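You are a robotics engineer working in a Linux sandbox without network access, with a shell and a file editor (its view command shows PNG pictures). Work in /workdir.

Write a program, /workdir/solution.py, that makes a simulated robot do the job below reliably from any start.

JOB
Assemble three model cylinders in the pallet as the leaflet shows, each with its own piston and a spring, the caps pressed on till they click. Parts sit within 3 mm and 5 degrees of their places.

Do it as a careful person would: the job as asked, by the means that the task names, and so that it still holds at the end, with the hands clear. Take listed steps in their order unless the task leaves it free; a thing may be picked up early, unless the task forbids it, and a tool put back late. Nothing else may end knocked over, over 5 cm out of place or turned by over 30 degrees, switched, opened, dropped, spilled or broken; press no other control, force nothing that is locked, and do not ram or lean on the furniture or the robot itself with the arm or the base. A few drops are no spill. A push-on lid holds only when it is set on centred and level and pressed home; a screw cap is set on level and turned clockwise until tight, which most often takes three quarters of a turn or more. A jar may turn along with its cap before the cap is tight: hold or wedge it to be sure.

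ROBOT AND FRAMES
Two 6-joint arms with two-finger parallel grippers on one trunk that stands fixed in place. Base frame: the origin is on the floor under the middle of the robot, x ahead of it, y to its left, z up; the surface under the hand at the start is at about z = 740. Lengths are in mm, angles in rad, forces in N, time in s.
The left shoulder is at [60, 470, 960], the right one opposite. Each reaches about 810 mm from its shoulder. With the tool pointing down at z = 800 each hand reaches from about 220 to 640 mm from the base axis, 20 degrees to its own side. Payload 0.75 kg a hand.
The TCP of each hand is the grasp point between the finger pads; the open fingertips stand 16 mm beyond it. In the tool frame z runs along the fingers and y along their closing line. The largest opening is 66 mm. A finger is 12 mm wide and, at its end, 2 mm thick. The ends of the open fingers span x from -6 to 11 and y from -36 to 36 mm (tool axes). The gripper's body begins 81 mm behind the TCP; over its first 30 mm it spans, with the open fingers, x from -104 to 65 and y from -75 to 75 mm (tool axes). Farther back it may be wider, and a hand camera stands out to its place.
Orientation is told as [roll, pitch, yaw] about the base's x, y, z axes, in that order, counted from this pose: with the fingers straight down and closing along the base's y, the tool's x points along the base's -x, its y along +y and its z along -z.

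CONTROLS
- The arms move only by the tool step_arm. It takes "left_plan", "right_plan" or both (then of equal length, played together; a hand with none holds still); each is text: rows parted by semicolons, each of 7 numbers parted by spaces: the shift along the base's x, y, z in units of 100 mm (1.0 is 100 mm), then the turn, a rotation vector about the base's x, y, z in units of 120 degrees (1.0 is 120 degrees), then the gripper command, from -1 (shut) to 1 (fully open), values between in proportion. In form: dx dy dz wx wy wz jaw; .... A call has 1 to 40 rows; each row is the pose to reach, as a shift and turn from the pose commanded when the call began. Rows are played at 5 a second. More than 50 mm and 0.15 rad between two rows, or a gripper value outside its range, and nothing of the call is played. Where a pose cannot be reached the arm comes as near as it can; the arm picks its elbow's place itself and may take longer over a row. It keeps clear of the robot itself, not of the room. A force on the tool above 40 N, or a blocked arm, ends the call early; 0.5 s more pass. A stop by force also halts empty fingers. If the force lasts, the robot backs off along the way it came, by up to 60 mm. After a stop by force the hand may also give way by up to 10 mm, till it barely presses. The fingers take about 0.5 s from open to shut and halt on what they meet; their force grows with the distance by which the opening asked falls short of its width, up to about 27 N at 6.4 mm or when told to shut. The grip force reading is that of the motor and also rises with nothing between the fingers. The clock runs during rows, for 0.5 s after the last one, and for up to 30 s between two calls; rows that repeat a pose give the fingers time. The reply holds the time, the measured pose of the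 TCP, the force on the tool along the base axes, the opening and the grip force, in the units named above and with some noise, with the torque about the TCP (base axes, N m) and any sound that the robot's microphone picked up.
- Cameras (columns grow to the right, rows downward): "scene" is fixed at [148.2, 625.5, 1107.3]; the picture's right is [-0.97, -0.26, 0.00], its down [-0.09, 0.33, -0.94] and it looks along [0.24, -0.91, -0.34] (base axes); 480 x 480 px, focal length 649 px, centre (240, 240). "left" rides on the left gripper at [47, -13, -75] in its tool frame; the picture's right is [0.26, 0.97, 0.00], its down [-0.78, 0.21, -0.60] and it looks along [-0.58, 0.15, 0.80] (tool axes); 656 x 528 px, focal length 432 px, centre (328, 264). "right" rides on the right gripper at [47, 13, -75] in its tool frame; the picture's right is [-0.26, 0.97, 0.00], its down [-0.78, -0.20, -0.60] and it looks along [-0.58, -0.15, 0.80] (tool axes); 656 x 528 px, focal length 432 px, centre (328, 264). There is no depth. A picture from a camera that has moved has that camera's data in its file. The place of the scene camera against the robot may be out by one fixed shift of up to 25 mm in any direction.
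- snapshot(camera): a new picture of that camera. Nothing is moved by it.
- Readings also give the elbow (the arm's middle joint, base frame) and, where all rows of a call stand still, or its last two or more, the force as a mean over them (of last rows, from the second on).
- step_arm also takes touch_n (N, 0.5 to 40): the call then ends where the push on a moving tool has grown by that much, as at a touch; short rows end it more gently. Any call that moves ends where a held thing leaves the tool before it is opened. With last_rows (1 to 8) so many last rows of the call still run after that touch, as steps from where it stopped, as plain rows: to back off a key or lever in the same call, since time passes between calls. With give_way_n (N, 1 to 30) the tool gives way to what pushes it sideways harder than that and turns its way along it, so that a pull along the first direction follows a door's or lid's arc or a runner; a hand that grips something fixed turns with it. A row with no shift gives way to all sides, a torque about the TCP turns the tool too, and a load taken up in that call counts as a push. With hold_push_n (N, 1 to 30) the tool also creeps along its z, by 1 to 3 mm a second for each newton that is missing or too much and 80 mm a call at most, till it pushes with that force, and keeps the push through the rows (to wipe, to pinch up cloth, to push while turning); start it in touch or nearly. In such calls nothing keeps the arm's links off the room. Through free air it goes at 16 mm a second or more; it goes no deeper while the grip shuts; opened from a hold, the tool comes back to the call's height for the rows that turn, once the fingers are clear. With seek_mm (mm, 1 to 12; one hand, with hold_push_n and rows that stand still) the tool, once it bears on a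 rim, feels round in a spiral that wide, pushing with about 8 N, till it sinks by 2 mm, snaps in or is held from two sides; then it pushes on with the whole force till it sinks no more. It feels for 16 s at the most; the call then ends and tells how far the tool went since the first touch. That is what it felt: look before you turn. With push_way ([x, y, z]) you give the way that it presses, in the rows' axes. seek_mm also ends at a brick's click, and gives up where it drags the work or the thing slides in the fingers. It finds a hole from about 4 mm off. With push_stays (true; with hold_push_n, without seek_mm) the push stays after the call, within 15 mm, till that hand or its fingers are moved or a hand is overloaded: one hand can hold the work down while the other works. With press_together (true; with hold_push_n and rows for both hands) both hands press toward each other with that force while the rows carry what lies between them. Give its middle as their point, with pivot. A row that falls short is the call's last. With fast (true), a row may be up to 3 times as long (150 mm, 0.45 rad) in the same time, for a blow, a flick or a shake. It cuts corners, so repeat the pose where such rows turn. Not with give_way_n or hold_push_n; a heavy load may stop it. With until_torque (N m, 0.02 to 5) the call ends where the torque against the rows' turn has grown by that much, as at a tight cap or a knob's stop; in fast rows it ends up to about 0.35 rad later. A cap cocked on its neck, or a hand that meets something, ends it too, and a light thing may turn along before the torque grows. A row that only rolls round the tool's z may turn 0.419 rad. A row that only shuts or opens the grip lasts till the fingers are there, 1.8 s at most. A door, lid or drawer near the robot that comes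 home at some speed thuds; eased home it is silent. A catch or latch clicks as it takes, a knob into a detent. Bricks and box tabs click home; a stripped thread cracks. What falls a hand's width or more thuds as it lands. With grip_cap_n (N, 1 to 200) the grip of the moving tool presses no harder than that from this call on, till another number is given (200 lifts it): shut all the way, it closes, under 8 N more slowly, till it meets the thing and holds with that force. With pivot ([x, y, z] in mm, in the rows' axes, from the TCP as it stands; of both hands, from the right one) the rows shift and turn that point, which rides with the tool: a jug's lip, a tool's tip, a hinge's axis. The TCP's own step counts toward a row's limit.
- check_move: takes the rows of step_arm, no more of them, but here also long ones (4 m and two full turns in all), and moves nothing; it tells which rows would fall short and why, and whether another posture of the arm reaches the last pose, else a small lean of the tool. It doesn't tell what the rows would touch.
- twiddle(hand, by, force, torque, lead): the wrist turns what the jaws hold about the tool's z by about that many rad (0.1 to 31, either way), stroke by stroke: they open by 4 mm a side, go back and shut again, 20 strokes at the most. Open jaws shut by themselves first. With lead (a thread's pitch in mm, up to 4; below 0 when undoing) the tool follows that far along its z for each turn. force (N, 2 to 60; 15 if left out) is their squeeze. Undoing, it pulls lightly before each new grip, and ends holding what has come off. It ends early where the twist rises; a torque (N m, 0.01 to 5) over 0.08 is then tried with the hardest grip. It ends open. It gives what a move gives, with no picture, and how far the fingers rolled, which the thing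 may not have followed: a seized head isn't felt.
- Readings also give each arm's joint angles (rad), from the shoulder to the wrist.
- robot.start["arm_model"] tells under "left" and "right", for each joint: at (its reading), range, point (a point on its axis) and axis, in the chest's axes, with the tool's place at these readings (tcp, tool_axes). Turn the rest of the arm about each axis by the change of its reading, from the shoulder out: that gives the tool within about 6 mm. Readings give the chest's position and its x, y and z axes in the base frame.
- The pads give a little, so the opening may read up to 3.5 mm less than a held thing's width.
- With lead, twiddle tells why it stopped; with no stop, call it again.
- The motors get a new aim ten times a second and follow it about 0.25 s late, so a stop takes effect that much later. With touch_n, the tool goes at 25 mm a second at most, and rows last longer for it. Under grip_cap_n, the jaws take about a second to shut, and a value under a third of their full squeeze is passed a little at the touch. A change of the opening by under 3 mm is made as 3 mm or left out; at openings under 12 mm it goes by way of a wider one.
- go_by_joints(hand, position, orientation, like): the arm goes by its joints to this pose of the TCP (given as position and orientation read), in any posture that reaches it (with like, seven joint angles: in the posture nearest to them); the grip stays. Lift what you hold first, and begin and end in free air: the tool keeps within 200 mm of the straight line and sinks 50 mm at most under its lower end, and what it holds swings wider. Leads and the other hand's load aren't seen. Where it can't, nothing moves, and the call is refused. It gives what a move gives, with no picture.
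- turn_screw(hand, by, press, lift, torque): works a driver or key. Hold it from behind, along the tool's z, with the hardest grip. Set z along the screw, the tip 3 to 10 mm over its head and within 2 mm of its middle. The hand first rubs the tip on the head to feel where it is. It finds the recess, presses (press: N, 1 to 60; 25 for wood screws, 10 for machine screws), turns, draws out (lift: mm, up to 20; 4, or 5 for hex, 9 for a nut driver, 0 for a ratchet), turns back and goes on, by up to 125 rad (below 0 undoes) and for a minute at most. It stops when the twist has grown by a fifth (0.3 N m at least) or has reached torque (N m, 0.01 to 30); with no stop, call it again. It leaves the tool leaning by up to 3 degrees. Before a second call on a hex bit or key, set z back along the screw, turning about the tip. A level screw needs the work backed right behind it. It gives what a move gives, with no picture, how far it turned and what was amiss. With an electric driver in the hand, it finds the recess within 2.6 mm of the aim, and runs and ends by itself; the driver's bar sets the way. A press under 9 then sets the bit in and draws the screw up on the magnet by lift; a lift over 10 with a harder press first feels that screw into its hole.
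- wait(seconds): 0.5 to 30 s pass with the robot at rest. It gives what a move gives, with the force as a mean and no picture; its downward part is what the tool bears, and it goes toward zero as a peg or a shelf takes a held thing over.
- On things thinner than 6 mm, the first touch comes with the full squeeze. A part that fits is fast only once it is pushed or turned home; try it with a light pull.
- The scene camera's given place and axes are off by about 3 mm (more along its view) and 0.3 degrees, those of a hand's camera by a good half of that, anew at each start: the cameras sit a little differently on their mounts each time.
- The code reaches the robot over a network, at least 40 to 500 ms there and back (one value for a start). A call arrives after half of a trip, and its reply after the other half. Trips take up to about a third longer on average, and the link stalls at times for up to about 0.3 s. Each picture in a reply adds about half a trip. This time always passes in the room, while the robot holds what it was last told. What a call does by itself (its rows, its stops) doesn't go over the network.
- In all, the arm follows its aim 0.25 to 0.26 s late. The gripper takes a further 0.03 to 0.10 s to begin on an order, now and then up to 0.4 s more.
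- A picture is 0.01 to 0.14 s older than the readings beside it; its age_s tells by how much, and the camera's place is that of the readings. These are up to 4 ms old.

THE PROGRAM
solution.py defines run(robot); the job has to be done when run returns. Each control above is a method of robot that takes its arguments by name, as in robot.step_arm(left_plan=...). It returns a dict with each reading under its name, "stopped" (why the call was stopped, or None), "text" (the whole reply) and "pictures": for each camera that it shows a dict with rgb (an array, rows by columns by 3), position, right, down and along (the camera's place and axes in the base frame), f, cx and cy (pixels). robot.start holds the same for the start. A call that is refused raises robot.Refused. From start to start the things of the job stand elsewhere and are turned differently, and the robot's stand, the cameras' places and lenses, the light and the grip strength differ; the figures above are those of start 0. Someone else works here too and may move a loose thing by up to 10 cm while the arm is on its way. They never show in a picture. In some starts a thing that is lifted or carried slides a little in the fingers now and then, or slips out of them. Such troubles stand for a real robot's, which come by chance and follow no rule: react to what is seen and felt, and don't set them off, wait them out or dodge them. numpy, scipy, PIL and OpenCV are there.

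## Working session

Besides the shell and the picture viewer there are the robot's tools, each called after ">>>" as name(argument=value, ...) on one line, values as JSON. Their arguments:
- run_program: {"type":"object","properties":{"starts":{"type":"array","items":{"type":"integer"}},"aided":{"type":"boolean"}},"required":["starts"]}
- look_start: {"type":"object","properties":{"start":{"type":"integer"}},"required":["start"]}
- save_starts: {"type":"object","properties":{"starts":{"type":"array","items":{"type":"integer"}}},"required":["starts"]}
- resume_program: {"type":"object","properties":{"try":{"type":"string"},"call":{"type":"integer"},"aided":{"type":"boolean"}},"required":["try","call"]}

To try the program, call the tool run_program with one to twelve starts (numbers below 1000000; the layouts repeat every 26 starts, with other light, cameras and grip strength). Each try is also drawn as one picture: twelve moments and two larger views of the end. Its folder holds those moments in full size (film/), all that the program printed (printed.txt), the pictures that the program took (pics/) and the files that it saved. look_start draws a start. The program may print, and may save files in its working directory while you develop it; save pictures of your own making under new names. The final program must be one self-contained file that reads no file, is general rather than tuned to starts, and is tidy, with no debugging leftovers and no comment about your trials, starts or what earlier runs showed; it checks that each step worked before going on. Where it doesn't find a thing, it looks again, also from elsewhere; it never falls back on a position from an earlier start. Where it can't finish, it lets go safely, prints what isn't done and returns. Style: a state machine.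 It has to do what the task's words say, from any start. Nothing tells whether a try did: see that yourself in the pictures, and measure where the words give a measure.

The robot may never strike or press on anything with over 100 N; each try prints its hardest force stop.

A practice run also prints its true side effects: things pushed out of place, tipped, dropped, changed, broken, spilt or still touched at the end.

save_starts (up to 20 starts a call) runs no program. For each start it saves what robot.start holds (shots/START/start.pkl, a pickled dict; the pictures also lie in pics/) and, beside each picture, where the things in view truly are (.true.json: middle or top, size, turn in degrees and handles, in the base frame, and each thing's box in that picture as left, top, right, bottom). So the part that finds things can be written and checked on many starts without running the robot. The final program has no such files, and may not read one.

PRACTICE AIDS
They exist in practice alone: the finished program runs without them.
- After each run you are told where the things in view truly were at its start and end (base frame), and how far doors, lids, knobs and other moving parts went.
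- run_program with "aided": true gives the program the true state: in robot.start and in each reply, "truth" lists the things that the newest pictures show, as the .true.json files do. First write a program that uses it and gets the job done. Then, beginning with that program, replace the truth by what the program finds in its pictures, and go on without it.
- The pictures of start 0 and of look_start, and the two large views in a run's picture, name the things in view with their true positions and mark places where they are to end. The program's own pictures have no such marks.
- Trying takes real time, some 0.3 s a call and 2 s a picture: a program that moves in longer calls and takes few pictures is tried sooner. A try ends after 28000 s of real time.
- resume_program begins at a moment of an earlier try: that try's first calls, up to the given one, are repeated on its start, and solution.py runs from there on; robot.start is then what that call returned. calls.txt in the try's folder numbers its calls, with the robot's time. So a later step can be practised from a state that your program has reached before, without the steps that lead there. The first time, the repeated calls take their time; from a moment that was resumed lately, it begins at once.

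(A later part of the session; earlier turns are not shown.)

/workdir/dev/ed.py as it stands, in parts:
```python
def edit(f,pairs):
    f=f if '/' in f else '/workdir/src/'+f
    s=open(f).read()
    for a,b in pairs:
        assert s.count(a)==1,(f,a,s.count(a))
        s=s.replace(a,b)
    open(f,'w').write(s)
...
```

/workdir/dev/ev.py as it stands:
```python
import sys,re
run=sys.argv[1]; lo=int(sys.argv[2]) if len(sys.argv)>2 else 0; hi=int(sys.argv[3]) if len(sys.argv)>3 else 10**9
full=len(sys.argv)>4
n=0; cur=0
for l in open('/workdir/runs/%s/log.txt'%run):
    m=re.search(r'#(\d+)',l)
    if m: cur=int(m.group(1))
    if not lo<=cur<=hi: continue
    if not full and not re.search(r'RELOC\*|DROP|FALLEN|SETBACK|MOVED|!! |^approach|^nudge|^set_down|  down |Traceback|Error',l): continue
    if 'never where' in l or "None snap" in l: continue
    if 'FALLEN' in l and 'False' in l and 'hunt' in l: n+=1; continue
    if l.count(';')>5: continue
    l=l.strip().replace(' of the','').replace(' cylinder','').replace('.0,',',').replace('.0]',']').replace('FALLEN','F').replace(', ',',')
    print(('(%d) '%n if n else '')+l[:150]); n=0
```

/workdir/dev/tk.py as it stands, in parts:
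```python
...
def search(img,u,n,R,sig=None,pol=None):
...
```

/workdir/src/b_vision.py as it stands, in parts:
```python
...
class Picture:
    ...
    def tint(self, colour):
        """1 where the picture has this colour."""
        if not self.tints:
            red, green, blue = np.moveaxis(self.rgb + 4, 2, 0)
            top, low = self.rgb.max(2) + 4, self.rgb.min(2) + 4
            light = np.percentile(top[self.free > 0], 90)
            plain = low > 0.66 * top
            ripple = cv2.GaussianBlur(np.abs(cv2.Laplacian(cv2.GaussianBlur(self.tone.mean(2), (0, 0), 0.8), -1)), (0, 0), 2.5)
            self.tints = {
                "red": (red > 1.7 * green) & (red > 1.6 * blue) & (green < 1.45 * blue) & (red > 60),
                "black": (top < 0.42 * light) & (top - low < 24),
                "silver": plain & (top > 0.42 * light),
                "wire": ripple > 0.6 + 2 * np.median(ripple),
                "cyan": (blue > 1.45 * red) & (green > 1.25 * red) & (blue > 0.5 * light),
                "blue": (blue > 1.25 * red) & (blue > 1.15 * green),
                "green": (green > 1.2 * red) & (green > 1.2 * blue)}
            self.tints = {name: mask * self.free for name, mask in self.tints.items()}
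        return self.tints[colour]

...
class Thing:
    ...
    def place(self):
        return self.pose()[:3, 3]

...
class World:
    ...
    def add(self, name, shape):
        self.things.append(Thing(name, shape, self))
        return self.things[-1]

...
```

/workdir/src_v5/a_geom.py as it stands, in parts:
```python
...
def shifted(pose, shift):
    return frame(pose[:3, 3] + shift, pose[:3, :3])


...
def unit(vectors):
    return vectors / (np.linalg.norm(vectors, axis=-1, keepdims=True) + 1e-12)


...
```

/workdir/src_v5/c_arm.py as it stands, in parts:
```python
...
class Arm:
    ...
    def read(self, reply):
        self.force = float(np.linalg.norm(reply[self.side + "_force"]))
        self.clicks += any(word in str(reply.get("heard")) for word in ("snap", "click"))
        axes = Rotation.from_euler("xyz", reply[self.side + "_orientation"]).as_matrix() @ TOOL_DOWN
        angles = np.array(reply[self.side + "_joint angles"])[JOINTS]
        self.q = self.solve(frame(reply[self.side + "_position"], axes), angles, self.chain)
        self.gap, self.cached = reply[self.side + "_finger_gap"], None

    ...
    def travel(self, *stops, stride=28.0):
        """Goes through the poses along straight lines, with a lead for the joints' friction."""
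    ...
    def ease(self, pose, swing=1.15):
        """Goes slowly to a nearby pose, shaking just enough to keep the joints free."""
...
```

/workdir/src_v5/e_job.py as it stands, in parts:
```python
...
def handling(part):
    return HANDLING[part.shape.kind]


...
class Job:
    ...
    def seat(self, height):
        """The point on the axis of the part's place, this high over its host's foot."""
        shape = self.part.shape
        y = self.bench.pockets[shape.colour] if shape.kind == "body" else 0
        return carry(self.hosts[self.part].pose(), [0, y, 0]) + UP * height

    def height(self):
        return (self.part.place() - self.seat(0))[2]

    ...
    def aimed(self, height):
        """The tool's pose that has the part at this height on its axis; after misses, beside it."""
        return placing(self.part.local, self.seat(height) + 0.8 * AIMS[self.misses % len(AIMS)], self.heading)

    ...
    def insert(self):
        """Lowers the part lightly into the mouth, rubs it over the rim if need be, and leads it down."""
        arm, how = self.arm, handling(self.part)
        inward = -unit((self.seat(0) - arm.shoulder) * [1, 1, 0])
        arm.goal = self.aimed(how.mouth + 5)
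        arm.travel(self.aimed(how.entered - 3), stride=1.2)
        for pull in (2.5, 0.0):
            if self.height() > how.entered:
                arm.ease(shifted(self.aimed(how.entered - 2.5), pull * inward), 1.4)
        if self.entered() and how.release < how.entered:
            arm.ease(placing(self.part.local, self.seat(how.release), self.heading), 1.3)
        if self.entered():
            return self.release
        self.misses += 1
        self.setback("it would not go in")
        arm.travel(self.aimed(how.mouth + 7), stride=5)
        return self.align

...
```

```bash
cd /workdir && cat > dev/t48.py <<'E'
"""piston insertion offsets, radial/tangential"""
import re,glob,sys,numpy as np
np.set_printoptions(suppress=True,precision=1,linewidth=200)
rows=[]
for f in sorted(glob.glob('/workdir/runs/0*/log.txt')):
    n=f.split('/')[-2]
    if n<sys.argv[1] or n=='023_start1165' or n=='024_start1060': continue
    L=open(f).read().split('\n'); part=None
    m=re.search(r';pallet \[(.*?)\]',L[-2])
    if not m: continue
    P=np.array([float(v) for v in m.group(1).split()])
    for i,l in enumerate(L):
        if l.startswith('plan'): part=l.split(None,3)[3] if len(l.split())>3 else part
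        m=re.search(r'look #\d+ (\w).*off\[(.*?)\]',l)
        if m: side=m.group(1); hover=[float(v) for v in m.group(2).split()]
        if l.startswith('insert') and sys.argv[2] in part:
            j=i+1; offs=[hover]
            while L[j].startswith('   '):
                m=re.search(r'(glide|ease).*off\[(.*?)\]',L[j])
                if m: offs.append([float(v) for v in m.group(2).split()])
                j+=1
            y=64 if 'red' in part else -64 if 'silver' in part else 0
            r=(P+[0,y,0]-[60,470 if side=='l' else -470,0])[:2]; R=np.linalg.norm(r); r/=R; t=np.array([-r[1],r[0]])*(1 if side=='r' else -1)
            o=np.array(offs); rows.append((n,side,R,np.c_[o[:,:2]@r,o[:,:2]@t,o[:,2]],L[j].split()[0]))
ent=18.8 if sys.argv[2] in('piston','spring') else 22
for name,sel in (('in at glide',lambda o:o[1,2]<=ent),('in at rub1',lambda o:o[1,2]>ent and o[2,2]<=ent),('later/never',lambda o:o[1,2]>ent and o[2,2]>ent)):
    S=[r for r in rows if len(r[3])>2 and sel(r[3])]
    print(name,len(S),'reach',np.mean([r[2] for r in S]).round())
    for k in range(3 if name!='later/never' else 4):
        A=np.array([r[3][k] for r in S if len(r[3])>k]); print('   ',k,A.mean(0),A.std(0))
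for r in rows:
    if r[4]=='align': print(r[0][4:],r[1],round(r[2]),' '.join(str(x) for x in r[3]))
E
python3 dev/t48.py 019 piston; python3 dev/t48.py 019 body | head -14
```

```text
in at glide 36 reach 512.0
    0 [-0.2 -0.  25.9] [0.7 0.5 1.6]
    1 [-0.   0.  16.9] [0.8 0.5 0.9]
    2 [ 0.2  0.  14.6] [0.9 0.5 1.8]
in at rub1 39 reach 551.0
    0 [ 0.1  0.  26. ] [0.7 0.4 1.3]
    1 [ 1.5 -0.1 20.3] [0.9 1.1 0.6]
    2 [-1.5 -0.  16.9] [0.8 0.4 1. ]
later/never 28 reach 531.0
    0 [ 0.1 -0.1 26.2] [0.6 0.6 1.1]
    1 [ 1.9  0.4 20.9] [1.1 1.2 0.7]
    2 [ 0.5 -0.  20.5] [1.1 0.7 0.7]
    3 [ 1.6  0.  18.7] [1.4 0.6 2.2]
start19 r 495 [ 0.1 -0.3 25.6] [ 0.3  1.5 19.5] [ 0.1  0.6 19.4] [ 1.1 -0.8 19.1]
start230 r 417 [ 0.  -0.9 26.3] [ 2.   0.2 21.9] [ 1.5  0.2 21.8] [ 1.9  0.1 21.8]
start230 l 638 [ 0.4  0.3 26.5] [ 1.3  0.9 20.7] [-0.2  1.3 20.4] [ 2.2 -0.7 18.9]
start42 r 456 [ 0.1 -0.6 25.2] [ 2.1 -0.9 20.4] [ 1.3 -1.4 20.5] [ 1.5 -0.9 20.2]
start42 r 456 [ 0.6 -0.4 26.4] [ 2.3  0.1 20.7] [ 1.6  0.  20.8] [ 3.5 -0.7 20.8]
start46 l 628 [ 0.8 -0.1 28.1] [-0.   1.6 21.1] [ 0.3  0.3 21. ] [ 1.6  1.  20.8]
start1060 l 580 [-0.3  0.  25.4] [ 1.7  0.9 20.4] [-0.9  0.8 19.6] [ 1.5  0.4 19.3]
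start333 r 416 [ 0.3  0.1 26.4] [ 3.4  1.2 20.4] [ 0.6 -0.7 20. ] [ 2.3  0.1 20.1]
start955 r 500 [-0.2 -0.2 26.1] [ 3.  -1.8 20.7] [ 0.7 -0.7 20.4] [ 2.2 -1.3 20.5]
start1165 l 616 [-0.2 -0.5 26.9] [ 1.8 -2.9 20.2] [-0.3 -1.8 20.2] [ 1.8 -0.8 20.3]
start1582 r 454 [-0.8  0.4 25.3] [ 3.   0.3 20.9] [ 1.8 -0.3 20.5] [ 3.4 -0.6 20.7]
start1582 r 454 [-1.1 -0.9 25.7] [ 3.4  1.7 21. ] [ 2.  -0.2 21.1] [ 3.9  0.5 21. ]
start1582 r 454 [-0.1 -0.1 26.5] [ 2.4  1.1 20.9] [ 1.4  0.9 21.1] [ 1.7  0.8 20.8]
start1582 r 454 [ 0.6 -0.6 25.5] [ 3.3  0.1 21.2] [ 2.7 -0.2 21.1] [ 4.   0.5 21.1]
start1582 r 454 [ 0.2 -0.2 26.1] [ 3.7  0.2 21.1] [ 3.   0.4 21.2] [ 5.8  0.6 21. ]
start1687 l 604 [-0.5 -0.7 26.6] [ 1.4 -0.3 20.5] [-2.6 -0.3 17.3] [ 2.4 -0.1 20.5]
start1687 l 659 [ 0.2  0.  25.6] [ 0.4 -0.6 18.2] [ 2.8  0.3 20.1]
start1687 l 659 [ 1.1  0.6 28.1] [ 1.5  0.2 23. ] [-0.4  0.3 19.9] [ 0.  -0.7 19.3]
start1687 l 659 [ 0.9  1.6 28.5] [ 2.2  1.9 19.9] [-1.3  0.7 22.2] [ 0.7  1.3 20.3]
in at glide 46 reach 534.0
    0 [ 0.1 -0.  29. ] [0.8 0.5 1.6]
    1 [ 0.  -0.1 20.4] [0.6 0.4 1. ]
    2 [ 0.4 -0.1 15.4] [0.5 0.3 1.1]
in at rub1 37 reach 548.0
    0 [-0.2 -0.1 28.6] [0.6 0.6 1. ]
    1 [ 1.8 -0.3 23.2] [1.1 0.8 0.5]
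    2 [-0.6 -0.1 20.2] [0.3 0.3 0.9]
later/never 6 reach 448.0
    0 [-0.   0.1 28.5] [0.8 0.4 0.9]
    1 [ 3.4 -0.6 23.8] [0.4 1.1 0.1]
    2 [ 0.8 -0.4 23.1] [1.1 0.8 0.6]
    3 [ 1.3 -0.1 21. ] [1.4 0.5 2. ]
start25 r 417 [-0.5  0.3 28.3] [ 3.8 -0.  23.8] [ 2.   0.4 23.9] [ 4.2  0.3 24. ]
```

```bash
cd /workdir && python3 dev/ev.py 026_start1687 40 55 full | cut -c1-150; echo ...; python3 dev/ev.py 026_start1687 108 140 full | cut -c1-150; echo ...; python3 dev/ev.py 026_start1687 205 252 full | cut -c1-150
```

```text
look #40 l n3 gap 65.9 part s0.88 a0.75 host s0.78 a0.90 d[-0.3 -0.1 -0.  -0.  -0.1] off[-0.3 -0.1 15. ] sl0.1
same 0.89 0.89 (0.69 0.68)
choose #40 t=157
plan #40 t=157 silver body
approach #40 t=157 left lean 20 open 52 aside None sl0
look #42 l n4 gap 65.9 part s0.81 a0.81 host s-1.00 a-1.00 d[ 0.1 -0.1  0.  -0.  -0. ]
pick #42 t=162
look #45 l n4 gap 51.8 part s0.84 a0.79 host s-1.00 a-1.00 d[ 0. -0.  0. -0. -0.]
ease #46 err [ 0.2 -0.8  0.5] F1
lift #49 t=195
look #51 l n4 gap 38.9 part s0.75 a0.71 host s-1.00 a-1.00 d[-0.6  0.   0.2  0.3 -0.6] off[ 39.3 309.7  29.7] sl0.6
same 0.76 0.76 (0.65 0.65)
bring #51 t=197
put_aside #51 t=197
SETBACK #51 put_aside silver body: it would not stay straight in the fingers
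set_down #51 t=197
down 0.4s lam 20 tool 20 head -86 tilt 0 at [288. 358. 740.] low 740
look #53 l n7 gap 38.9 part s0.67 a0.67 host s0.54 a0.69 d[-0.1 -0.   0.2  0.  -0. ]
same 0.68 0.71 (0.58 0.58)
down 0.4s lam 20 tool 20 head -86 tilt 0 at [288. 358. 740.] low 740
...
look #110 l n3 gap 20.4 part s0.77 a0.87 host s-1.00 a-1.00 d[-0. -0. -0. -0. -0.]
ease #111 err [-0.1 -0.1 -0.3] F2
lift #112 t=417
look #114 l n2 gap 6.7 part s0.61 a0.61 host s-1.00 a-1.00 d[ 0.1  0.4 -0.1  0.  -0.2] off[-26.  188.7  14.8] sl0.4
same 0.60 0.63 (0.51 0.54)
bring #114 t=419
look #116 l n3 gap 6.3 part s0.52 a0.51 host s0.74 a0.79 d[ 0.2 -0.  -0.1 -0.2 -0.4] off[-1.   0.7 50.2] sl0.2
MOVED #116 bring piston black 0.52->0.68 d[ -0.5  -0.2  -1.2  -1.9 -25.9] off[-1.   0.4 51.5] sl26.2
align #116 t=427
put_aside #116 t=427
SETBACK #116 put_aside piston black: it would not stay straight in the fingers
set_down #116 t=427
down 0.3s lam -17 tool 17 head -56 tilt 2 at [288. 358. 740.] low 740
look #118 l n1 gap 6.3 part s0.48 a0.81 host s-1.00 a-1.00 d[ 0.2  0.  -0.2 -0.3  0.2]
same 0.46 0.57 (0.51 0.44)
down 0.2s lam -16 tool 16 head -56 tilt 2 at [288. 358. 740.] low 740
ease #121 err [ 2.2 -1.8  4.5] F13
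look #125 l n4 gap 65.9 part s0.73 a0.74 host s-1.00 a-1.00 d[ 0.2  2.4 -0.  -0.  -0. ]
plan #125 t=458 piston black
approach #125 t=458 left lean 10 open 20 aside None sl0
look #127 l n7 gap 65.9 part s0.58 a0.83 host s0.32 a0.78 d[-0.  -0.2  0.  -0.  -0. ]
pick #127 t=463
look #130 l n1 gap 20.0 part s0.50 a0.66 host s-1.00 a-1.00 d[ 0.1 -0.  -0.   0.  -0. ]
ease #131 err [-0.   0.1 -1.2] F1
lift #134 t=500
look #136 l n1 gap 6.7 part s0.49 a0.66 host s-1.00 a-1.00 d[-0.1 -0.  -0.1  0.  -0.1] off[-88.1 401.3   8.1] sl0.3
same 0.48 0.49 (0.44 0.46)
bring #136 t=503
look #138 l n3 gap 6.3 part s0.51 a0.69 host s0.76 a0.78 d[ 0.   0.1 -0.1 -0.  -0.4] off[ 1.6 -0.9 54.4] sl0.8
MOVED #138 bring piston black 0.50->0.66 d[ -0.8   0.4   0.   -2.4 -22.6] off[ 2.4 -1.4 54.5] sl23.5
align #138 t=513
put_aside #138 t=513
SETBACK #138 put_aside piston black: it would not stay straight in the fingers
set_down #138 t=513
down 0.2s lam -13 tool 10 head -41 tilt 4 at [289. 358. 741.] low 740
look #140 l n1 gap 6.3 part s0.45 a0.39 host s-1.00 a-1.00 d[-0.1 -0.1 -0.1  0.  -0.4]
same 0.45 0.56 (0.47 0.41)
down 0.3s lam -13 tool 13 head -56 tilt 3 at [288. 358. 740.] low 740
...
look #206 l n2 gap 20.4 part s0.78 a0.76 host s-1.00 a-1.00 d[ 0. -0. -0.  0. -0.]
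ease #207 err [0.1 0.1 0.1] F2
lift #208 t=779
look #210 l n1 gap 6.7 part s0.80 a0.64 host s-1.00 a-1.00 d[-0.6  0.4 -0.1  0.3  0.5] off[-28.2 364.   15.3] sl0.9
same 0.80 0.79 (0.70 0.69)
bring #210 t=782
look #212 l n5 gap 6.3 part s0.83 a0.65 host s0.72 a0.77 d[ 0.  -0.1 -0.  -0.1 -0.3] off[ 0.8 -1.2 54.5] sl0.4
same 0.82 0.83 (0.52 0.54)
align #212 t=792
look #215 l n3 gap 6.3 part s0.70 a0.71 host s0.65 a0.69 d[ 0.  -0.1 -0.  -0.2 -0.4] off[-1.3 -0.9 28.3] sl0.7
same 0.69 0.76 (0.53 0.55)
look #217 l n3 gap 6.3 part s0.62 a0.63 host s0.67 a0.74 d[-0.   0.1  0.  -0.3 -0.2] off[ 0.2  2.1 21.4] sl0.5
same 0.64 0.65 (0.33 0.36)
look #219 l n3 gap 6.3 part s0.71 a0.62 host s0.66 a0.67 d[-0.  -0.  -0.1  0.2 -0. ] off[ 0.1 -0.2 25.6] sl0.3
same 0.70 0.74 (0.47 0.48)
insert #219 t=820
glide #220 err [ 0.7 -0.1  2.4] F1  off[ 0.7 -0.1 18.2] sl0.0
ease #221 err [ 1.  -2.3  5.6] F3  off[ 1.1 -2.6 20.1] sl0.6
SETBACK #221 insert piston silver: it would not go in
align #222 t=834
look #225 l n3 gap 6.3 part s0.73 a0.66 host s0.66 a0.61 d[-0.  -0.1 -0.   0.  -0.1] off[-0.  -1.3 28.1] sl0.4
same 0.72 0.76 (0.53 0.57)
insert #225 t=843
glide #226 err [ 0.4 -1.3  7.1] F5  off[ 0.5 -1.4 23. ] sl0.3
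ease #227 err [ 0.6 -1.8  3.6] F5  off[-0.5  0.2 19.9] sl0.6
ease #228 err [0.5 0.3 3. ] F3  off[ 0.6  0.3 19.3] sl0.1
SETBACK #228 insert piston silver: it would not go in
align #229 t=863
look #232 l n3 gap 6.3 part s0.72 a0.65 host s0.68 a0.76 d[ 0.2 -0.1 -0.1 -0.1 -0.4] off[-1.4  1.6 22.5] sl0.2
same 0.72 0.72 (0.31 0.28)
look #234 l n3 gap 6.3 part s0.76 a0.73 host s0.66 a0.69 d[-0.2  0.1 -0.   0.2 -0.1] off[ 1.  -2.9 33.9] sl0.7
same 0.77 0.81 (0.59 0.61)
look #236 l n3 gap 6.3 part s0.73 a0.67 host s0.67 a0.66 d[-0.  -0.  -0.   0.1 -0.2] off[-1.  -1.6 28.5] sl0.3
same 0.74 0.79 (0.56 0.59)
insert #236 t=890
glide #237 err [ 0.1 -2.4  4.1] F4  off[-0.6 -2.8 19.9] sl0.8
ease #238 err [ 0.6 -1.2  5.9] F2  off[-1.2  0.8 22.2] sl0.5
ease #239 err [-0. -1.  4.] F4  off[-0.8 -1.2 20.3] sl0.4
SETBACK #239 insert piston silver: it would not go in
align #240 t=909
look #243 l n3 gap 6.3 part s0.71 a0.68 host s0.67 a0.62 d[ 0.   0.  -0.1 -0.2 -0.1] off[ 0.4  2.6 23.6] sl0.4
same 0.70 0.70 (0.45 0.43)
look #245 l n3 gap 6.3 part s0.72 a0.62 host s0.68 a0.73 d[-0.  -0.  -0.1  0.1 -0.1] off[ 1.7 -0.5 25.5] sl0.2
same 0.72 0.76 (0.50 0.51)
insert #245 t=927
glide #246 err [ 0.7 -0.7  5.5] F6  off[ 1.6 -0.9 21.4] sl0.3
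ease #247 err [-0.3 -0.2 -2.3] F6  off[-0.7  2.  14. ] sl0.1
ease #248 err [0.9 0.2 1.5] F1  off[ 1.   0.1 16. ] sl0.1
release #248 t=944
verify #251 t=950
look #252 l n7 gap 65.5 part s0.52 a0.87 host s0.74 a0.71 d[ 0.1  0.   0.  -0.   0. ] off[0.1 0.  2. ] sl0.0
same 0.54 0.55 (0.50 0.30)
choose #252 t=950
plan #252 t=950 spring black
approach #252 t=950 right lean 10 open 28 aside None sl0
```

```bash
cd /workdir && cat >> dev/t48.py <<'E'
print('second rub worked')
for r in rows:
    o=r[3]
    if r[4]!='align' and len(o)>2 and o[1,2]>ent and o[2,2]>ent: print(r[0][4:],r[1],round(r[2]),' '.join(str(x) for x in o[1:]))
print('first rub worked: glide offsets by reach')
for lo,hi in((0,470),(470,540),(540,600),(600,800)):
    S=[r for r in rows if lo<=r[2]<hi]; H=[r for r in S if r[3][1,2]>ent and len(r[3])>2]
    print(lo,hi,len(S),'hung',len(H),'slide %.1f'%np.mean([r[3][1,0] for r in H]),'rub1 ok',sum(r[3][2,2]<=ent for r in H))
E
python3 dev/t48.py 019 piston | sed -n '/second/,$p'; python3 dev/t48.py 019 body | sed -n '/second/,$p'; python3 dev/t48.py 019 spring | sed -n '/second/,$p'
```

```text
second rub worked
start15 r 467 [ 3.4 -0.3 20.5] [ 1.  -0.3 20.6] [ 0.7 -0.5 16.5] [ 1.5 -0.5 13.8]
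start16 l 628 [ 1.5  1.7 20.1] [ 0.3 -0.3 19.8] [ 0.4 -0.  15. ] [ 1.6  0.5 18.9]
start17 r 565 [ 1.9  0.  21.8] [-1.3 -0.6 19.4] [ 1.7  0.2 17. ] [-0.1 -0.3 13.8]
start17 l 652 [ 0.8 -0.2 22.4] [-0.7 -1.1 21. ] [ 0.2  0.1 18.1] [ 1.4  0.  18.3]
start18 r 425 [ 2.6  1.5 20. ] [-0.1 -0.  19.3] [-0.   0.6 16.8] [ 0.6  0.1 14.7]
start20 l 682 [ 1.   1.  21.6] [-0.4  0.4 20.4] [ 0.4  0.4 17.2] [ 1.5  0.3 16.4]
start23 r 532 [ 2.1 -0.1 20.6] [-0.2  0.9 19.3] [ 0.5  0.1 16.4] [ 0.5 -0.  15. ]
start640 r 458 [ 1.2 -0.9 20.8] [ 1.5 -0.7 20.7] [ 0.9  0.1 15.8] [ 0.9 -1.1 14.5]
start955 r 453 [ 2.1 -1.2 20.9] [ 1.3 -0.2 20.9] [ 0.6  0.4 15.9] [-0.1  0.2 14.4]
start1060 l 580 [-0.1  2.1 20.9] [ 0.1  0.8 20.7] [-0.3  0.2 16.8] [ 0.1 -0.3 14.6]
start1270 l 631 [-0.5  0.4 20.6] [-0.8  0.7 20.5] [-0.2  0.2 13.4] [-0.6  0.3 10.8]
first rub worked: glide offsets by reach
0 470 42 hung 23 slide 2.2 rub1 ok 10
470 540 13 hung 9 slide 1.9 rub1 ok 6
540 600 14 hung 12 slide 1.4 rub1 ok 9
600 800 34 hung 23 slide 1.1 rub1 ok 14
second rub worked
start22 r 504 [ 3.7 -0.5 23.9] [-0.8 -0.3 22.2] [ 0.4 -0.5 19.6] [ 0.5  0.2 15.1]
start23 r 482 [ 3.  -1.6 23.6] [ 1.2 -1.4 23.5] [ 0.4  0.3 19. ] [ 0.2  0.1 14.9]
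start1165 r 420 [ 3.4  0.9 23.9] [ 1.4  0.1 23.3] [ 0.  -0.3 19.4] [ 0.5 -0.  15.6]
start1270 r 411 [ 3.8 -0.1 23.8] [-0.7  0.3 22.2] [ 0.7  0.4 20.3] [ 0.6  0.3 15.7]
first rub worked: glide offsets by reach
0 470 36 hung 16 slide 3.0 rub1 ok 12
470 540 8 hung 6 slide 2.5 rub1 ok 4
540 600 14 hung 7 slide 1.2 rub1 ok 7
600 800 31 hung 14 slide 1.1 rub1 ok 14
second rub worked
start230 r 460 [-0.3  2.3 19.4] [-0.8  1.4 19.4] [ 0.3  0.1 15.9] [-0.3  0.6 13.3]
start333 r 508 [ 2.   2.1 19.4] [ 0.1  1.3 19.6] [-0.2 -0.1 16.2] [ 0.7  0.1 15.2]
first rub worked: glide offsets by reach
0 470 32 hung 9 slide 1.3 rub1 ok 8
470 540 31 hung 7 slide 1.2 rub1 ok 6
540 600 12 hung 2 slide 1.5 rub1 ok 2
600 800 8 hung 1 slide 1.0 rub1 ok 0
```

```bash
cd /workdir && python3 - <<'E'
import sys; sys.path.insert(0,'dev')
from ed import *
edit('e_job.py',[('''        """Lowers the part lightly into the mouth, rubs it over the rim if need be, and leads it down."""
        arm, how = self.arm, handling(self.part)
        inward = -unit((self.seat(0) - arm.shoulder) * [1, 1, 0])
        arm.goal = self.aimed(how.mouth + 5)
        arm.travel(self.aimed(how.entered - 3), stride=1.2)
        for pull in (2.5, 0.0):
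            if self.height() > how.entered:
                arm.ease(shifted(self.aimed(how.entered - 2.5), pull * inward), 1.4)
''','''        """Lowers the part lightly into the mouth and leads it down.

        One that lands on the rim slides away from the shoulder, and is rubbed back over the mouth.
        """
        arm, how = self.arm, handling(self.part)
        outward = unit((self.seat(0) - arm.shoulder) * [1, 1, 0])
        arm.goal = self.aimed(how.mouth + 5)
        arm.travel(self.aimed(how.entered - 3), stride=1.2)
        stroke = np.clip((self.part.place() - self.seat(0)) @ outward + 1.0, 2.5, 4.5) * outward
        for share in (1.0, 0.0, 1.3):
            if self.height() > how.entered:
                arm.ease(shifted(self.aimed(how.entered - 2.5), -share * stroke), 1.4)
''')])
E
cat src/*.py > /tmp/all.py; awk '{ if (length($0)>110) c++; if (length($0)>120) print FILENAME": "FNR": "length($0) } END {print c" lines >110"}' src/*.py; python3 -m pyflakes /tmp/all.py 2>&1 | head; python3 -m pycodestyle --version 2>&1 | head -1
python3 - <<'E'
import ast,re,collections
s=open('/tmp/all.py').read(); t=ast.parse(s)
names=set()
for n in ast.walk(t):
    if isinstance(n,(ast.FunctionDef,ast.ClassDef)): names.add(n.name)
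    if isinstance(n,ast.Name) and isinstance(n.ctx,ast.Store): names.add(n.id)
    if isinstance(n,ast.Attribute) and isinstance(n.ctx,ast.Store): names.add(n.attr)
    if isinstance(n,ast.arg): names.add(n.arg)
loads=collections.Counter()
for n in ast.walk(t):
    if isinstance(n,ast.Name) and isinstance(n.ctx,ast.Load): loads[n.id]+=1
    if isinstance(n,ast.Attribute) and isinstance(n.ctx,ast.Load): loads[n.attr]+=1
print('never loaded',[n for n in names if not loads[n]])
for f in ast.walk(t):
    if isinstance(f,ast.FunctionDef):
        st={n.id for n in ast.walk(f) if isinstance(n,ast.Name) and isinstance(n.ctx,ast.Store)}|{a.arg for a in f.args.args}
        ld={n.id for n in ast.walk(f) if isinstance(n,ast.Name) and isinstance(n.ctx,ast.Load)}
        if st-ld-{'_','self'}: print(f.name,st-ld-{'_','self'})
E
```

```text
src/b_vision.py: 99: 127
20 lines >110
python3.13: No module named pyflakes
python3.13: No module named pycodestyle
never loaded ['_']
patch {'eye'}
patch {'eye'}
weights {'pixels', 'normal'}
```

```bash
cd /workdir && python3 - <<'E'
import sys; sys.path.insert(0,'dev')
from ed import *
edit('b_vision.py',[('''            ripple = cv2.GaussianBlur(np.abs(cv2.Laplacian(cv2.GaussianBlur(self.tone.mean(2), (0, 0), 0.8), -1)), (0, 0), 2.5)
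''','''            grey = cv2.GaussianBlur(self.tone.mean(2), (0, 0), 0.8)
            ripple = cv2.GaussianBlur(np.abs(cv2.Laplacian(grey, -1)), (0, 0), 2.5)
''')])
E
dev/build.sh dev/hook.py; (nohup sh -c 'while true; do echo $(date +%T) $(free -m | awk "/Mem/{print \$3}"); sleep 30; done' > /tmp/mem.log 2>&1 &) 
```

```text
2238 solution.py
```

>>> run_program(starts=[1582,1376,1481,1792,1897,2002,2107], aided=true)

```text
start 1582: the program ran to its end; ended at 1252 s after 348 calls; force stops 0; side effects: none; picture: runs/027_start1582/film.png
truly, at the start (base frame, mm): wide-bore body middle [405.0, 50.0, 757.0], turned 90.0 degrees; wide piston middle [338.0, 105.0, 754.0], turned 90.0 degrees; return spring middle [357.0, -421.0, 751.0], turned -59.0 degrees; narrow-bore body middle [405.0, 160.0, 757.0], turned 90.0 degrees; narrow piston middle [338.0, 50.0, 754.0], turned 90.0 degrees; return spring middle [338.0, -330.0, 751.0], turned 90.0 degrees; wide-bore body middle [405.0, 105.0, 757.0], turned 90.0 degrees; wide piston middle [338.0, 160.0, 754.0], turned 90.0 degrees; return spring middle [346.0, -367.0, 751.0], turned -113.0 degrees; cylinder cap middle [405.0, -385.0, 759.0], turned 90.0 degrees; cylinder cap middle [405.0, -440.0, 759.0], turned 90.0 degrees; cylinder cap middle [405.0, -330.0, 759.0], turned 90.0 degrees; blue parts tray middle [373.0, 105.0, 746.0], turned -90.0 degrees; assembly pallet middle [378.0, -140.0, 752.0], turned -90.0 degrees; upper coils middle [338.0, -330.0, 759.0], slid to 0.0 (shut 0.0, open 8.0); upper coils middle [346.0, -367.0, 759.0], slid to 0.0 (shut 0.0, open 8.0)
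truly, at the end (base frame, mm): wide-bore body middle [378.0, -76.0, 767.0], turned 83.0 degrees; wide piston middle [378.0, -205.0, 766.0], turned 61.0 degrees; narrow-bore body middle [377.0, -140.0, 767.0], turned -10.0 degrees; narrow piston middle [377.0, -140.0, 766.0], turned 81.0 degrees; wide-bore body middle [378.0, -204.0, 767.0], turned 54.0 degrees; wide piston middle [378.0, -77.0, 766.0], turned 85.0 degrees; cylinder cap middle [378.0, -76.0, 781.0], turned 143.0 degrees; cylinder cap middle [377.0, -140.0, 781.0], turned 131.0 degrees; cylinder cap middle [378.0, -204.0, 781.0], turned 92.0 degrees; green parts tray middle [373.0, -385.0, 749.0], turned -90.0 degrees; shirt basket middle [500.0, 395.0, 765.0], turned -90.0 degrees; blue t-shirt middle [502.0, -669.0, 780.0], its own corners (two of the hem, then the upper outer ends) [[546.0, -728.0, 745.0], [498.0, -692.0, 745.0], [509.0, -570.0, 745.0], [585.0, -708.0, 745.0]], the middle of its top edge [495.0, -644.0, 801.0], 17% lying open; shirt basket middle [500.0, -665.0, 765.0], turned -90.0 degrees; assembly pallet middle [378.0, -140.0, 752.0], turned -90.0 degrees; blue parts tray middle [373.0, 105.0, 746.0], turned -90.0 degrees; leaflet middle [636.0, -167.0, 873.0], turned -101.0 degrees
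truly, parts that move: upper coils slides from 0 (shut) to 8 (open) mm: 0 at the start, 0 to 2.5 on the way, 2.4 at the end
All three cylinders are assembled.
calls 349 t 1252 cpu 166 {'SETBACK': 0, 'MOVED': 0, 'FALLEN': 0, 'set_down': 1}

start 1376: the program ran to its end; ended at 1166 s after 352 calls; force stops 0; side effects: none; picture: runs/027_start1376/film.png
truly, at the start (base frame, mm): wide-bore body middle [405.0, 150.0, 757.0], turned 90.0 degrees; wide piston middle [338.0, 205.0, 754.0], turned 90.0 degrees; return spring middle [356.0, -343.0, 751.0], turned 91.0 degrees; narrow-bore body middle [405.0, 260.0, 757.0], turned 90.0 degrees; narrow piston middle [338.0, 150.0, 754.0], turned 90.0 degrees; return spring middle [346.0, -255.0, 751.0], turned -36.0 degrees; wide-bore body middle [405.0, 205.0, 757.0], turned 90.0 degrees; wide piston middle [338.0, 260.0, 754.0], turned 90.0 degrees; return spring middle [355.0, -288.0, 751.0], turned 91.0 degrees; cylinder cap middle [422.0, -287.0, 759.0], turned 91.0 degrees; cylinder cap middle [423.0, -342.0, 759.0], turned 91.0 degrees; cylinder cap middle [421.0, -232.0, 759.0], turned 91.0 degrees; blue parts tray middle [373.0, 205.0, 746.0], turned -90.0 degrees; orange t-shirt middle [502.0, 491.0, 780.0], its own corners (two of the hem, then the upper outer ends) [[546.0, 432.0, 745.0], [498.0, 468.0, 745.0], [508.0, 590.0, 745.0], [585.0, 452.0, 745.0]], the middle of its top edge [495.0, 516.0, 801.0], 17% lying open; shirt basket middle [500.0, 495.0, 765.0], turned -90.0 degrees; assembly pallet middle [378.0, -40.0, 752.0], turned -90.0 degrees
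truly, at the end (base frame, mm): wide-bore body middle [378.0, 24.0, 767.0], turned 75.0 degrees; narrow-bore body middle [378.0, -40.0, 767.0], turned 71.0 degrees; narrow piston middle [377.0, -40.0, 766.0], turned 82.0 degrees; wide-bore body middle [378.0, -104.0, 767.0], turned 83.0 degrees; wide piston middle [378.0, 24.0, 766.0], turned 96.0 degrees; cylinder cap middle [378.0, 24.0, 781.0], turned 104.0 degrees; cylinder cap middle [378.0, -104.0, 781.0], turned 120.0 degrees; cylinder cap middle [378.0, -40.0, 781.0], turned 111.0 degrees; green parts tray middle [389.0, -288.0, 749.0], turned -89.0 degrees; shirt basket middle [500.0, 495.0, 765.0], turned -90.0 degrees; blue t-shirt middle [502.0, -569.0, 780.0], its own corners (two of the hem, then the upper outer ends) [[547.0, -628.0, 745.0], [498.0, -592.0, 745.0], [509.0, -470.0, 745.0], [585.0, -608.0, 745.0]], the middle of its top edge [495.0, -544.0, 801.0], 17% lying open; shirt basket middle [500.0, -565.0, 765.0], turned -90.0 degrees; blue parts tray middle [373.0, 205.0, 746.0], turned -90.0 degrees; assembly pallet middle [378.0, -40.0, 752.0], turned -90.0 degrees; folded blue t-shirt middle [753.0, -533.0, 771.0], turned -89.0 degrees
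truly, parts that move: upper coils slides from 0 (shut) to 8 (open) mm: 0 at the start, 0 to 2.5 on the way, 2.4 at the end
All three cylinders are assembled.
calls 353 t 1166 cpu 166 {'SETBACK': 3, 'MOVED': 0, 'FALLEN': 0, 'set_down': 0}

start 1481: the program ran to its end; ended at 1285 s after 386 calls; force stops 0; side effects: none; picture: runs/027_start1481/film.png
truly, at the start (base frame, mm): wide-bore body middle [405.0, 50.0, 757.0], turned 90.0 degrees; wide piston middle [333.0, 86.0, 754.0], turned -30.0 degrees; return spring middle [355.0, -428.0, 751.0], turned -64.0 degrees; narrow-bore body middle [405.0, 160.0, 757.0], turned 90.0 degrees; narrow piston middle [338.0, 50.0, 754.0], turned 90.0 degrees; wide-bore body middle [405.0, 105.0, 757.0], turned 90.0 degrees; wide piston middle [338.0, 160.0, 754.0], turned 90.0 degrees; cylinder cap middle [405.0, -385.0, 759.0], turned 90.0 degrees; cylinder cap middle [405.0, -440.0, 759.0], turned 90.0 degrees; cylinder cap middle [405.0, -330.0, 759.0], turned 90.0 degrees; upper coils middle [338.0, -330.0, 759.0], slid to 0.0 (shut 0.0, open 8.0); assembly pallet middle [378.0, -140.0, 752.0], turned -90.0 degrees; blue parts tray middle [373.0, 105.0, 746.0], turned -90.0 degrees; green parts tray middle [373.0, -385.0, 749.0], turned -90.0 degrees; leaflet middle [640.0, -188.0, 873.0], turned -82.0 degrees; upper coils middle [355.0, -428.0, 759.0], slid to 0.0 (shut 0.0, open 8.0)
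truly, at the end (base frame, mm): wide-bore body middle [378.0, -76.0, 767.0], turned 78.0 degrees; wide piston middle [378.0, -204.0, 766.0], turned -57.0 degrees; narrow-bore body middle [378.0, -140.0, 767.0], turned -6.0 degrees; narrow piston middle [378.0, -141.0, 766.0], turned 81.0 degrees; wide-bore body middle [378.0, -204.0, 767.0], turned 54.0 degrees; wide piston middle [378.0, -76.0, 766.0], turned 83.0 degrees; cylinder cap middle [378.0, -76.0, 781.0], turned 150.0 degrees; cylinder cap middle [378.0, -140.0, 781.0], turned 127.0 degrees; cylinder cap middle [378.0, -204.0, 781.0], turned 93.0 degrees; green parts tray middle [373.0, -385.0, 749.0], turned -90.0 degrees; blue t-shirt middle [502.0, -669.0, 780.0], its own corners (two of the hem, then the upper outer ends) [[546.0, -728.0, 745.0], [498.0, -692.0, 745.0], [509.0, -570.0, 745.0], [585.0, -708.0, 745.0]], the middle of its top edge [495.0, -644.0, 801.0], 17% lying open; shirt basket middle [500.0, -665.0, 765.0], turned -90.0 degrees; assembly pallet middle [378.0, -140.0, 752.0], turned -90.0 degrees; blue parts tray middle [373.0, 105.0, 746.0], turned -90.0 degrees; leaflet middle [640.0, -188.0, 873.0], turned -82.0 degrees
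truly, parts that move: upper coils slides from 0 (shut) to 8 (open) mm: 0 at the start, 0 to 2.5 on the way, 2.4 at the end
   !! #184 stopped in row 17 (right hand): the held thing left the tool; the commanded pose is now the measured one None
All three cylinders are assembled.
calls 387 t 1285 cpu 213 {'SETBACK': 3, 'MOVED': 0, 'FALLEN': 5, 'set_down': 2}

start 1792: the program ran to its end; ended at 1142 s after 341 calls; force stops 0; side effects: none; picture: runs/027_start1792/film.png
truly, at the start (base frame, mm): wide-bore body middle [405.0, 150.0, 757.0], turned 90.0 degrees; wide piston middle [338.0, 205.0, 754.0], turned 90.0 degrees; return spring middle [356.0, -343.0, 751.0], turned 91.0 degrees; narrow-bore body middle [405.0, 260.0, 757.0], turned 90.0 degrees; narrow piston middle [338.0, 150.0, 754.0], turned 90.0 degrees; return spring middle [346.0, -255.0, 751.0], turned -36.0 degrees; wide-bore body middle [405.0, 205.0, 757.0], turned 90.0 degrees; wide piston middle [338.0, 260.0, 754.0], turned 90.0 degrees; return spring middle [355.0, -288.0, 751.0], turned 91.0 degrees; cylinder cap middle [422.0, -287.0, 759.0], turned 91.0 degrees; cylinder cap middle [423.0, -342.0, 759.0], turned 91.0 degrees; cylinder cap middle [421.0, -232.0, 759.0], turned 91.0 degrees; assembly pallet middle [378.0, -40.0, 752.0], turned -90.0 degrees; blue parts tray middle [373.0, 205.0, 746.0], turned -90.0 degrees; upper coils middle [346.0, -255.0, 759.0], slid to 0.0 (shut 0.0, open 8.0); upper coils middle [355.0, -288.0, 759.0], slid to 0.0 (shut 0.0, open 8.0)
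truly, at the end (base frame, mm): wide-bore body middle [377.0, 24.0, 767.0], turned 75.0 degrees; wide piston middle [378.0, -104.0, 766.0], turned 51.0 degrees; narrow-bore body middle [377.0, -40.0, 767.0], turned 58.0 degrees; narrow piston middle [378.0, -40.0, 766.0], turned 84.0 degrees; wide-bore body middle [378.0, -104.0, 767.0], turned 58.0 degrees; wide piston middle [378.0, 24.0, 766.0], turned 75.0 degrees; cylinder cap middle [378.0, -104.0, 781.0], turned 97.0 degrees; cylinder cap middle [377.0, -40.0, 781.0], turned 127.0 degrees; cylinder cap middle [377.0, 24.0, 781.0], turned 116.0 degrees; green parts tray middle [389.0, -287.0, 749.0], turned -89.0 degrees; blue t-shirt middle [502.0, -569.0, 780.0], its own corners (two of the hem, then the upper outer ends) [[547.0, -628.0, 745.0], [498.0, -592.0, 745.0], [509.0, -470.0, 745.0], [585.0, -608.0, 745.0]], the middle of its top edge [495.0, -544.0, 801.0], 17% lying open; shirt basket middle [500.0, -565.0, 765.0], turned -90.0 degrees; blue parts tray middle [373.0, 205.0, 746.0], turned -90.0 degrees; assembly pallet middle [378.0, -40.0, 752.0], turned -90.0 degrees; folded blue t-shirt middle [753.0, -533.0, 771.0], turned -89.0 degrees
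truly, parts that move: upper coils slides from 0 (shut) to 8 (open) mm: 0 at the start, 0 to 2.5 on the way, 2.5 at the end
   !! #51 stopped in row 9 (left hand): the held thing left the tool; the commanded pose is now the measured one None
All three cylinders are assembled.
calls 342 t 1142 cpu 200 {'SETBACK': 3, 'MOVED': 0, 'FALLEN': 2, 'set_down': 0}

start 1897: the program ran to its end; ended at 1275 s after 372 calls; force stops 0; side effects: none; picture: runs/027_start1897/film.png
truly, at the start (base frame, mm): wide-bore body middle [405.0, 50.0, 757.0], turned 90.0 degrees; wide piston middle [333.0, 86.0, 754.0], turned -30.0 degrees; return spring middle [355.0, -428.0, 751.0], turned -64.0 degrees; narrow-bore body middle [405.0, 160.0, 757.0], turned 90.0 degrees; narrow piston middle [338.0, 50.0, 754.0], turned 90.0 degrees; return spring middle [338.0, -330.0, 751.0], turned 90.0 degrees; wide-bore body middle [405.0, 105.0, 757.0], turned 90.0 degrees; wide piston middle [338.0, 160.0, 754.0], turned 90.0 degrees; return spring middle [338.0, -385.0, 751.0], turned 90.0 degrees; cylinder cap middle [405.0, -385.0, 759.0], turned 90.0 degrees; cylinder cap middle [405.0, -440.0, 759.0], turned 90.0 degrees; cylinder cap middle [405.0, -330.0, 759.0], turned 90.0 degrees; blue parts tray middle [373.0, 105.0, 746.0], turned -90.0 degrees; assembly pallet middle [378.0, -140.0, 752.0], turned -90.0 degrees; upper coils middle [338.0, -330.0, 759.0], slid to 0.0 (shut 0.0, open 8.0); upper coils middle [338.0, -385.0, 759.0], slid to 0.0 (shut 0.0, open 8.0)
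truly, at the end (base frame, mm): wide-bore body middle [378.0, -76.0, 767.0], turned 83.0 degrees; wide piston middle [378.0, -77.0, 766.0], turned -32.0 degrees; return spring middle [378.0, -78.0, 765.0], turned -20.0 degrees; narrow-bore body middle [378.0, -140.0, 767.0], turned -12.0 degrees; narrow piston middle [378.0, -140.0, 766.0], turned 76.0 degrees; return spring middle [378.0, -140.0, 765.0], turned 109.0 degrees; wide-bore body middle [379.0, -204.0, 767.0], turned 59.0 degrees; wide piston middle [379.0, -204.0, 766.0], turned -9.0 degrees; return spring middle [379.0, -205.0, 765.0], turned 113.0 degrees; cylinder cap middle [378.0, -76.0, 781.0], turned 142.0 degrees; cylinder cap middle [379.0, -204.0, 781.0], turned 124.0 degrees; cylinder cap middle [378.0, -140.0, 781.0], turned 98.0 degrees; green parts tray middle [372.0, -386.0, 749.0], turned -90.0 degrees; shirt basket middle [500.0, 395.0, 765.0], turned -90.0 degrees; upper coils middle [379.0, -205.0, 771.0], slid to 2.4 (shut 0.0, open 8.0); blue t-shirt middle [502.0, -669.0, 780.0], its own corners (two of the hem, then the upper outer ends) [[546.0, -728.0, 745.0], [498.0, -692.0, 745.0], [509.0, -570.0, 745.0], [585.0, -708.0, 745.0]], the middle of its top edge [495.0, -644.0, 801.0], 17% lying open
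truly, parts that move: upper coils slides from 0 (shut) to 8 (open) mm: 0 at the start, 0 to 2.5 on the way, 2.4 at the end
All three cylinders are assembled.
calls 373 t 1274 cpu 180 {'SETBACK': 0, 'MOVED': 0, 'FALLEN': 0, 'set_down': 2}

start 2002: the program ran to its end; ended at 1377 s after 390 calls; force stops 0; side effects: none; picture: runs/027_start2002/film.png
truly, at the start (base frame, mm): wide-bore body middle [405.0, 50.0, 757.0], turned 90.0 degrees; wide piston middle [327.0, 114.0, 754.0], turned -178.0 degrees; narrow-bore body middle [405.0, 160.0, 757.0], turned 90.0 degrees; narrow piston middle [338.0, 50.0, 754.0], turned 90.0 degrees; wide-bore body middle [405.0, 105.0, 757.0], turned 90.0 degrees; wide piston middle [338.0, 160.0, 754.0], turned 90.0 degrees; cylinder cap middle [405.0, -385.0, 759.0], turned 90.0 degrees; cylinder cap middle [405.0, -440.0, 759.0], turned 90.0 degrees; cylinder cap middle [405.0, -330.0, 759.0], turned 90.0 degrees; upper coils middle [338.0, -330.0, 759.0], slid to 0.0 (shut 0.0, open 8.0); upper coils middle [338.0, -385.0, 759.0], slid to 0.0 (shut 0.0, open 8.0); green parts tray middle [373.0, -385.0, 749.0], turned -90.0 degrees; blue parts tray middle [373.0, 105.0, 746.0], turned -90.0 degrees; leaflet middle [612.0, -139.0, 873.0], turned -97.0 degrees; upper coils middle [338.0, -440.0, 759.0], slid to 0.0 (shut 0.0, open 8.0); assembly pallet middle [378.0, -140.0, 752.0], turned -90.0 degrees
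truly, at the end (base frame, mm): wide-bore body middle [378.0, -76.0, 767.0], turned 74.0 degrees; wide piston middle [377.0, -204.0, 766.0], turned 151.0 degrees; narrow-bore body middle [378.0, -140.0, 767.0], turned 0.0 degrees; narrow piston middle [377.0, -139.0, 766.0], turned -102.0 degrees; wide-bore body middle [378.0, -204.0, 767.0], turned 56.0 degrees; wide piston middle [378.0, -77.0, 766.0], turned 82.0 degrees; cylinder cap middle [378.0, -76.0, 781.0], turned 150.0 degrees; cylinder cap middle [378.0, -204.0, 781.0], turned 124.0 degrees; cylinder cap middle [378.0, -140.0, 781.0], turned 98.0 degrees; green parts tray middle [372.0, -384.0, 749.0], turned -90.0 degrees; shirt basket middle [500.0, 395.0, 765.0], turned -90.0 degrees; blue t-shirt middle [502.0, -669.0, 780.0], its own corners (two of the hem, then the upper outer ends) [[546.0, -728.0, 745.0], [498.0, -692.0, 745.0], [509.0, -570.0, 745.0], [585.0, -708.0, 745.0]], the middle of its top edge [495.0, -644.0, 801.0], 17% lying open; shirt basket middle [500.0, -665.0, 765.0], turned -90.0 degrees; assembly pallet middle [378.0, -140.0, 752.0], turned -90.0 degrees; blue parts tray middle [373.0, 105.0, 746.0], turned -90.0 degrees; leaflet middle [612.0, -139.0, 873.0], turned -97.0 degrees
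truly, parts that move: upper coils slides from 0 (shut) to 8 (open) mm: 0 at the start, 0 to 2.5 on the way, 2.5 at the end
   !! #32 stopped in row 5 (left hand): the held thing left the tool; the commanded pose is now the measured one None
   !! #137 stopped in row 35 (right hand): the held thing left the tool; the commanded pose is now the measured one None
All three cylinders are assembled.
calls 391 t 1377 cpu 207 {'SETBACK': 5, 'MOVED': 3, 'FALLEN': 3, 'set_down': 3}

start 2107: the program ran to its end; ended at 1407 s after 389 calls; force stops 0; side effects: none; picture: runs/027_start2107/film.png
truly, at the start (base frame, mm): wide-bore body middle [407.0, 102.0, 757.0], turned 94.0 degrees; wide piston middle [336.0, 152.0, 754.0], turned 94.0 degrees; return spring middle [338.0, -390.0, 751.0], turned 90.0 degrees; narrow-bore body middle [398.0, 212.0, 757.0], turned 94.0 degrees; narrow piston middle [340.0, 97.0, 754.0], turned 94.0 degrees; return spring middle [338.0, -280.0, 751.0], turned 90.0 degrees; wide-bore body middle [403.0, 157.0, 757.0], turned 94.0 degrees; wide piston middle [332.0, 206.0, 754.0], turned 94.0 degrees; return spring middle [358.0, -344.0, 751.0], turned 11.0 degrees; cylinder cap middle [405.0, -335.0, 759.0], turned 90.0 degrees; cylinder cap middle [405.0, -390.0, 759.0], turned 90.0 degrees; cylinder cap middle [405.0, -280.0, 759.0], turned 90.0 degrees; blue parts tray middle [371.0, 154.0, 746.0], turned -86.0 degrees; assembly pallet middle [378.0, -90.0, 752.0], turned -90.0 degrees; upper coils middle [338.0, -280.0, 759.0], slid to 0.0 (shut 0.0, open 8.0); leaflet middle [585.0, -93.0, 873.0], turned -85.0 degrees
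truly, at the end (base frame, mm): wide-bore body middle [378.0, -27.0, 767.0], turned 85.0 degrees; wide piston middle [378.0, -154.0, 766.0], turned 62.0 degrees; narrow-bore body middle [378.0, -90.0, 767.0], turned 71.0 degrees; narrow piston middle [378.0, -90.0, 766.0], turned 133.0 degrees; wide-bore body middle [378.0, -154.0, 767.0], turned -1.0 degrees; wide piston middle [377.0, -27.0, 766.0], turned 78.0 degrees; cylinder cap middle [378.0, -27.0, 781.0], turned 108.0 degrees; cylinder cap middle [378.0, -154.0, 781.0], turned 122.0 degrees; cylinder cap middle [378.0, -90.0, 781.0], turned 110.0 degrees; green parts tray middle [372.0, -335.0, 749.0], turned -90.0 degrees; blue t-shirt middle [502.0, -619.0, 780.0], its own corners (two of the hem, then the upper outer ends) [[546.0, -678.0, 745.0], [498.0, -642.0, 745.0], [509.0, -520.0, 745.0], [585.0, -658.0, 745.0]], the middle of its top edge [495.0, -594.0, 801.0], 17% lying open; shirt basket middle [500.0, -615.0, 765.0], turned -90.0 degrees; blue parts tray middle [371.0, 154.0, 746.0], turned -86.0 degrees; assembly pallet middle [378.0, -90.0, 752.0], turned -90.0 degrees; leaflet middle [585.0, -93.0, 873.0], turned -85.0 degrees
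truly, parts that move: upper coils slides from 0 (shut) to 8 (open) mm: 0 at the start, 0 to 2.5 on the way, 2.4 at the end
All three cylinders are assembled.
calls 390 t 1407 cpu 186 {'SETBACK': 2, 'MOVED': 2, 'FALLEN': 0, 'set_down': 3}
```

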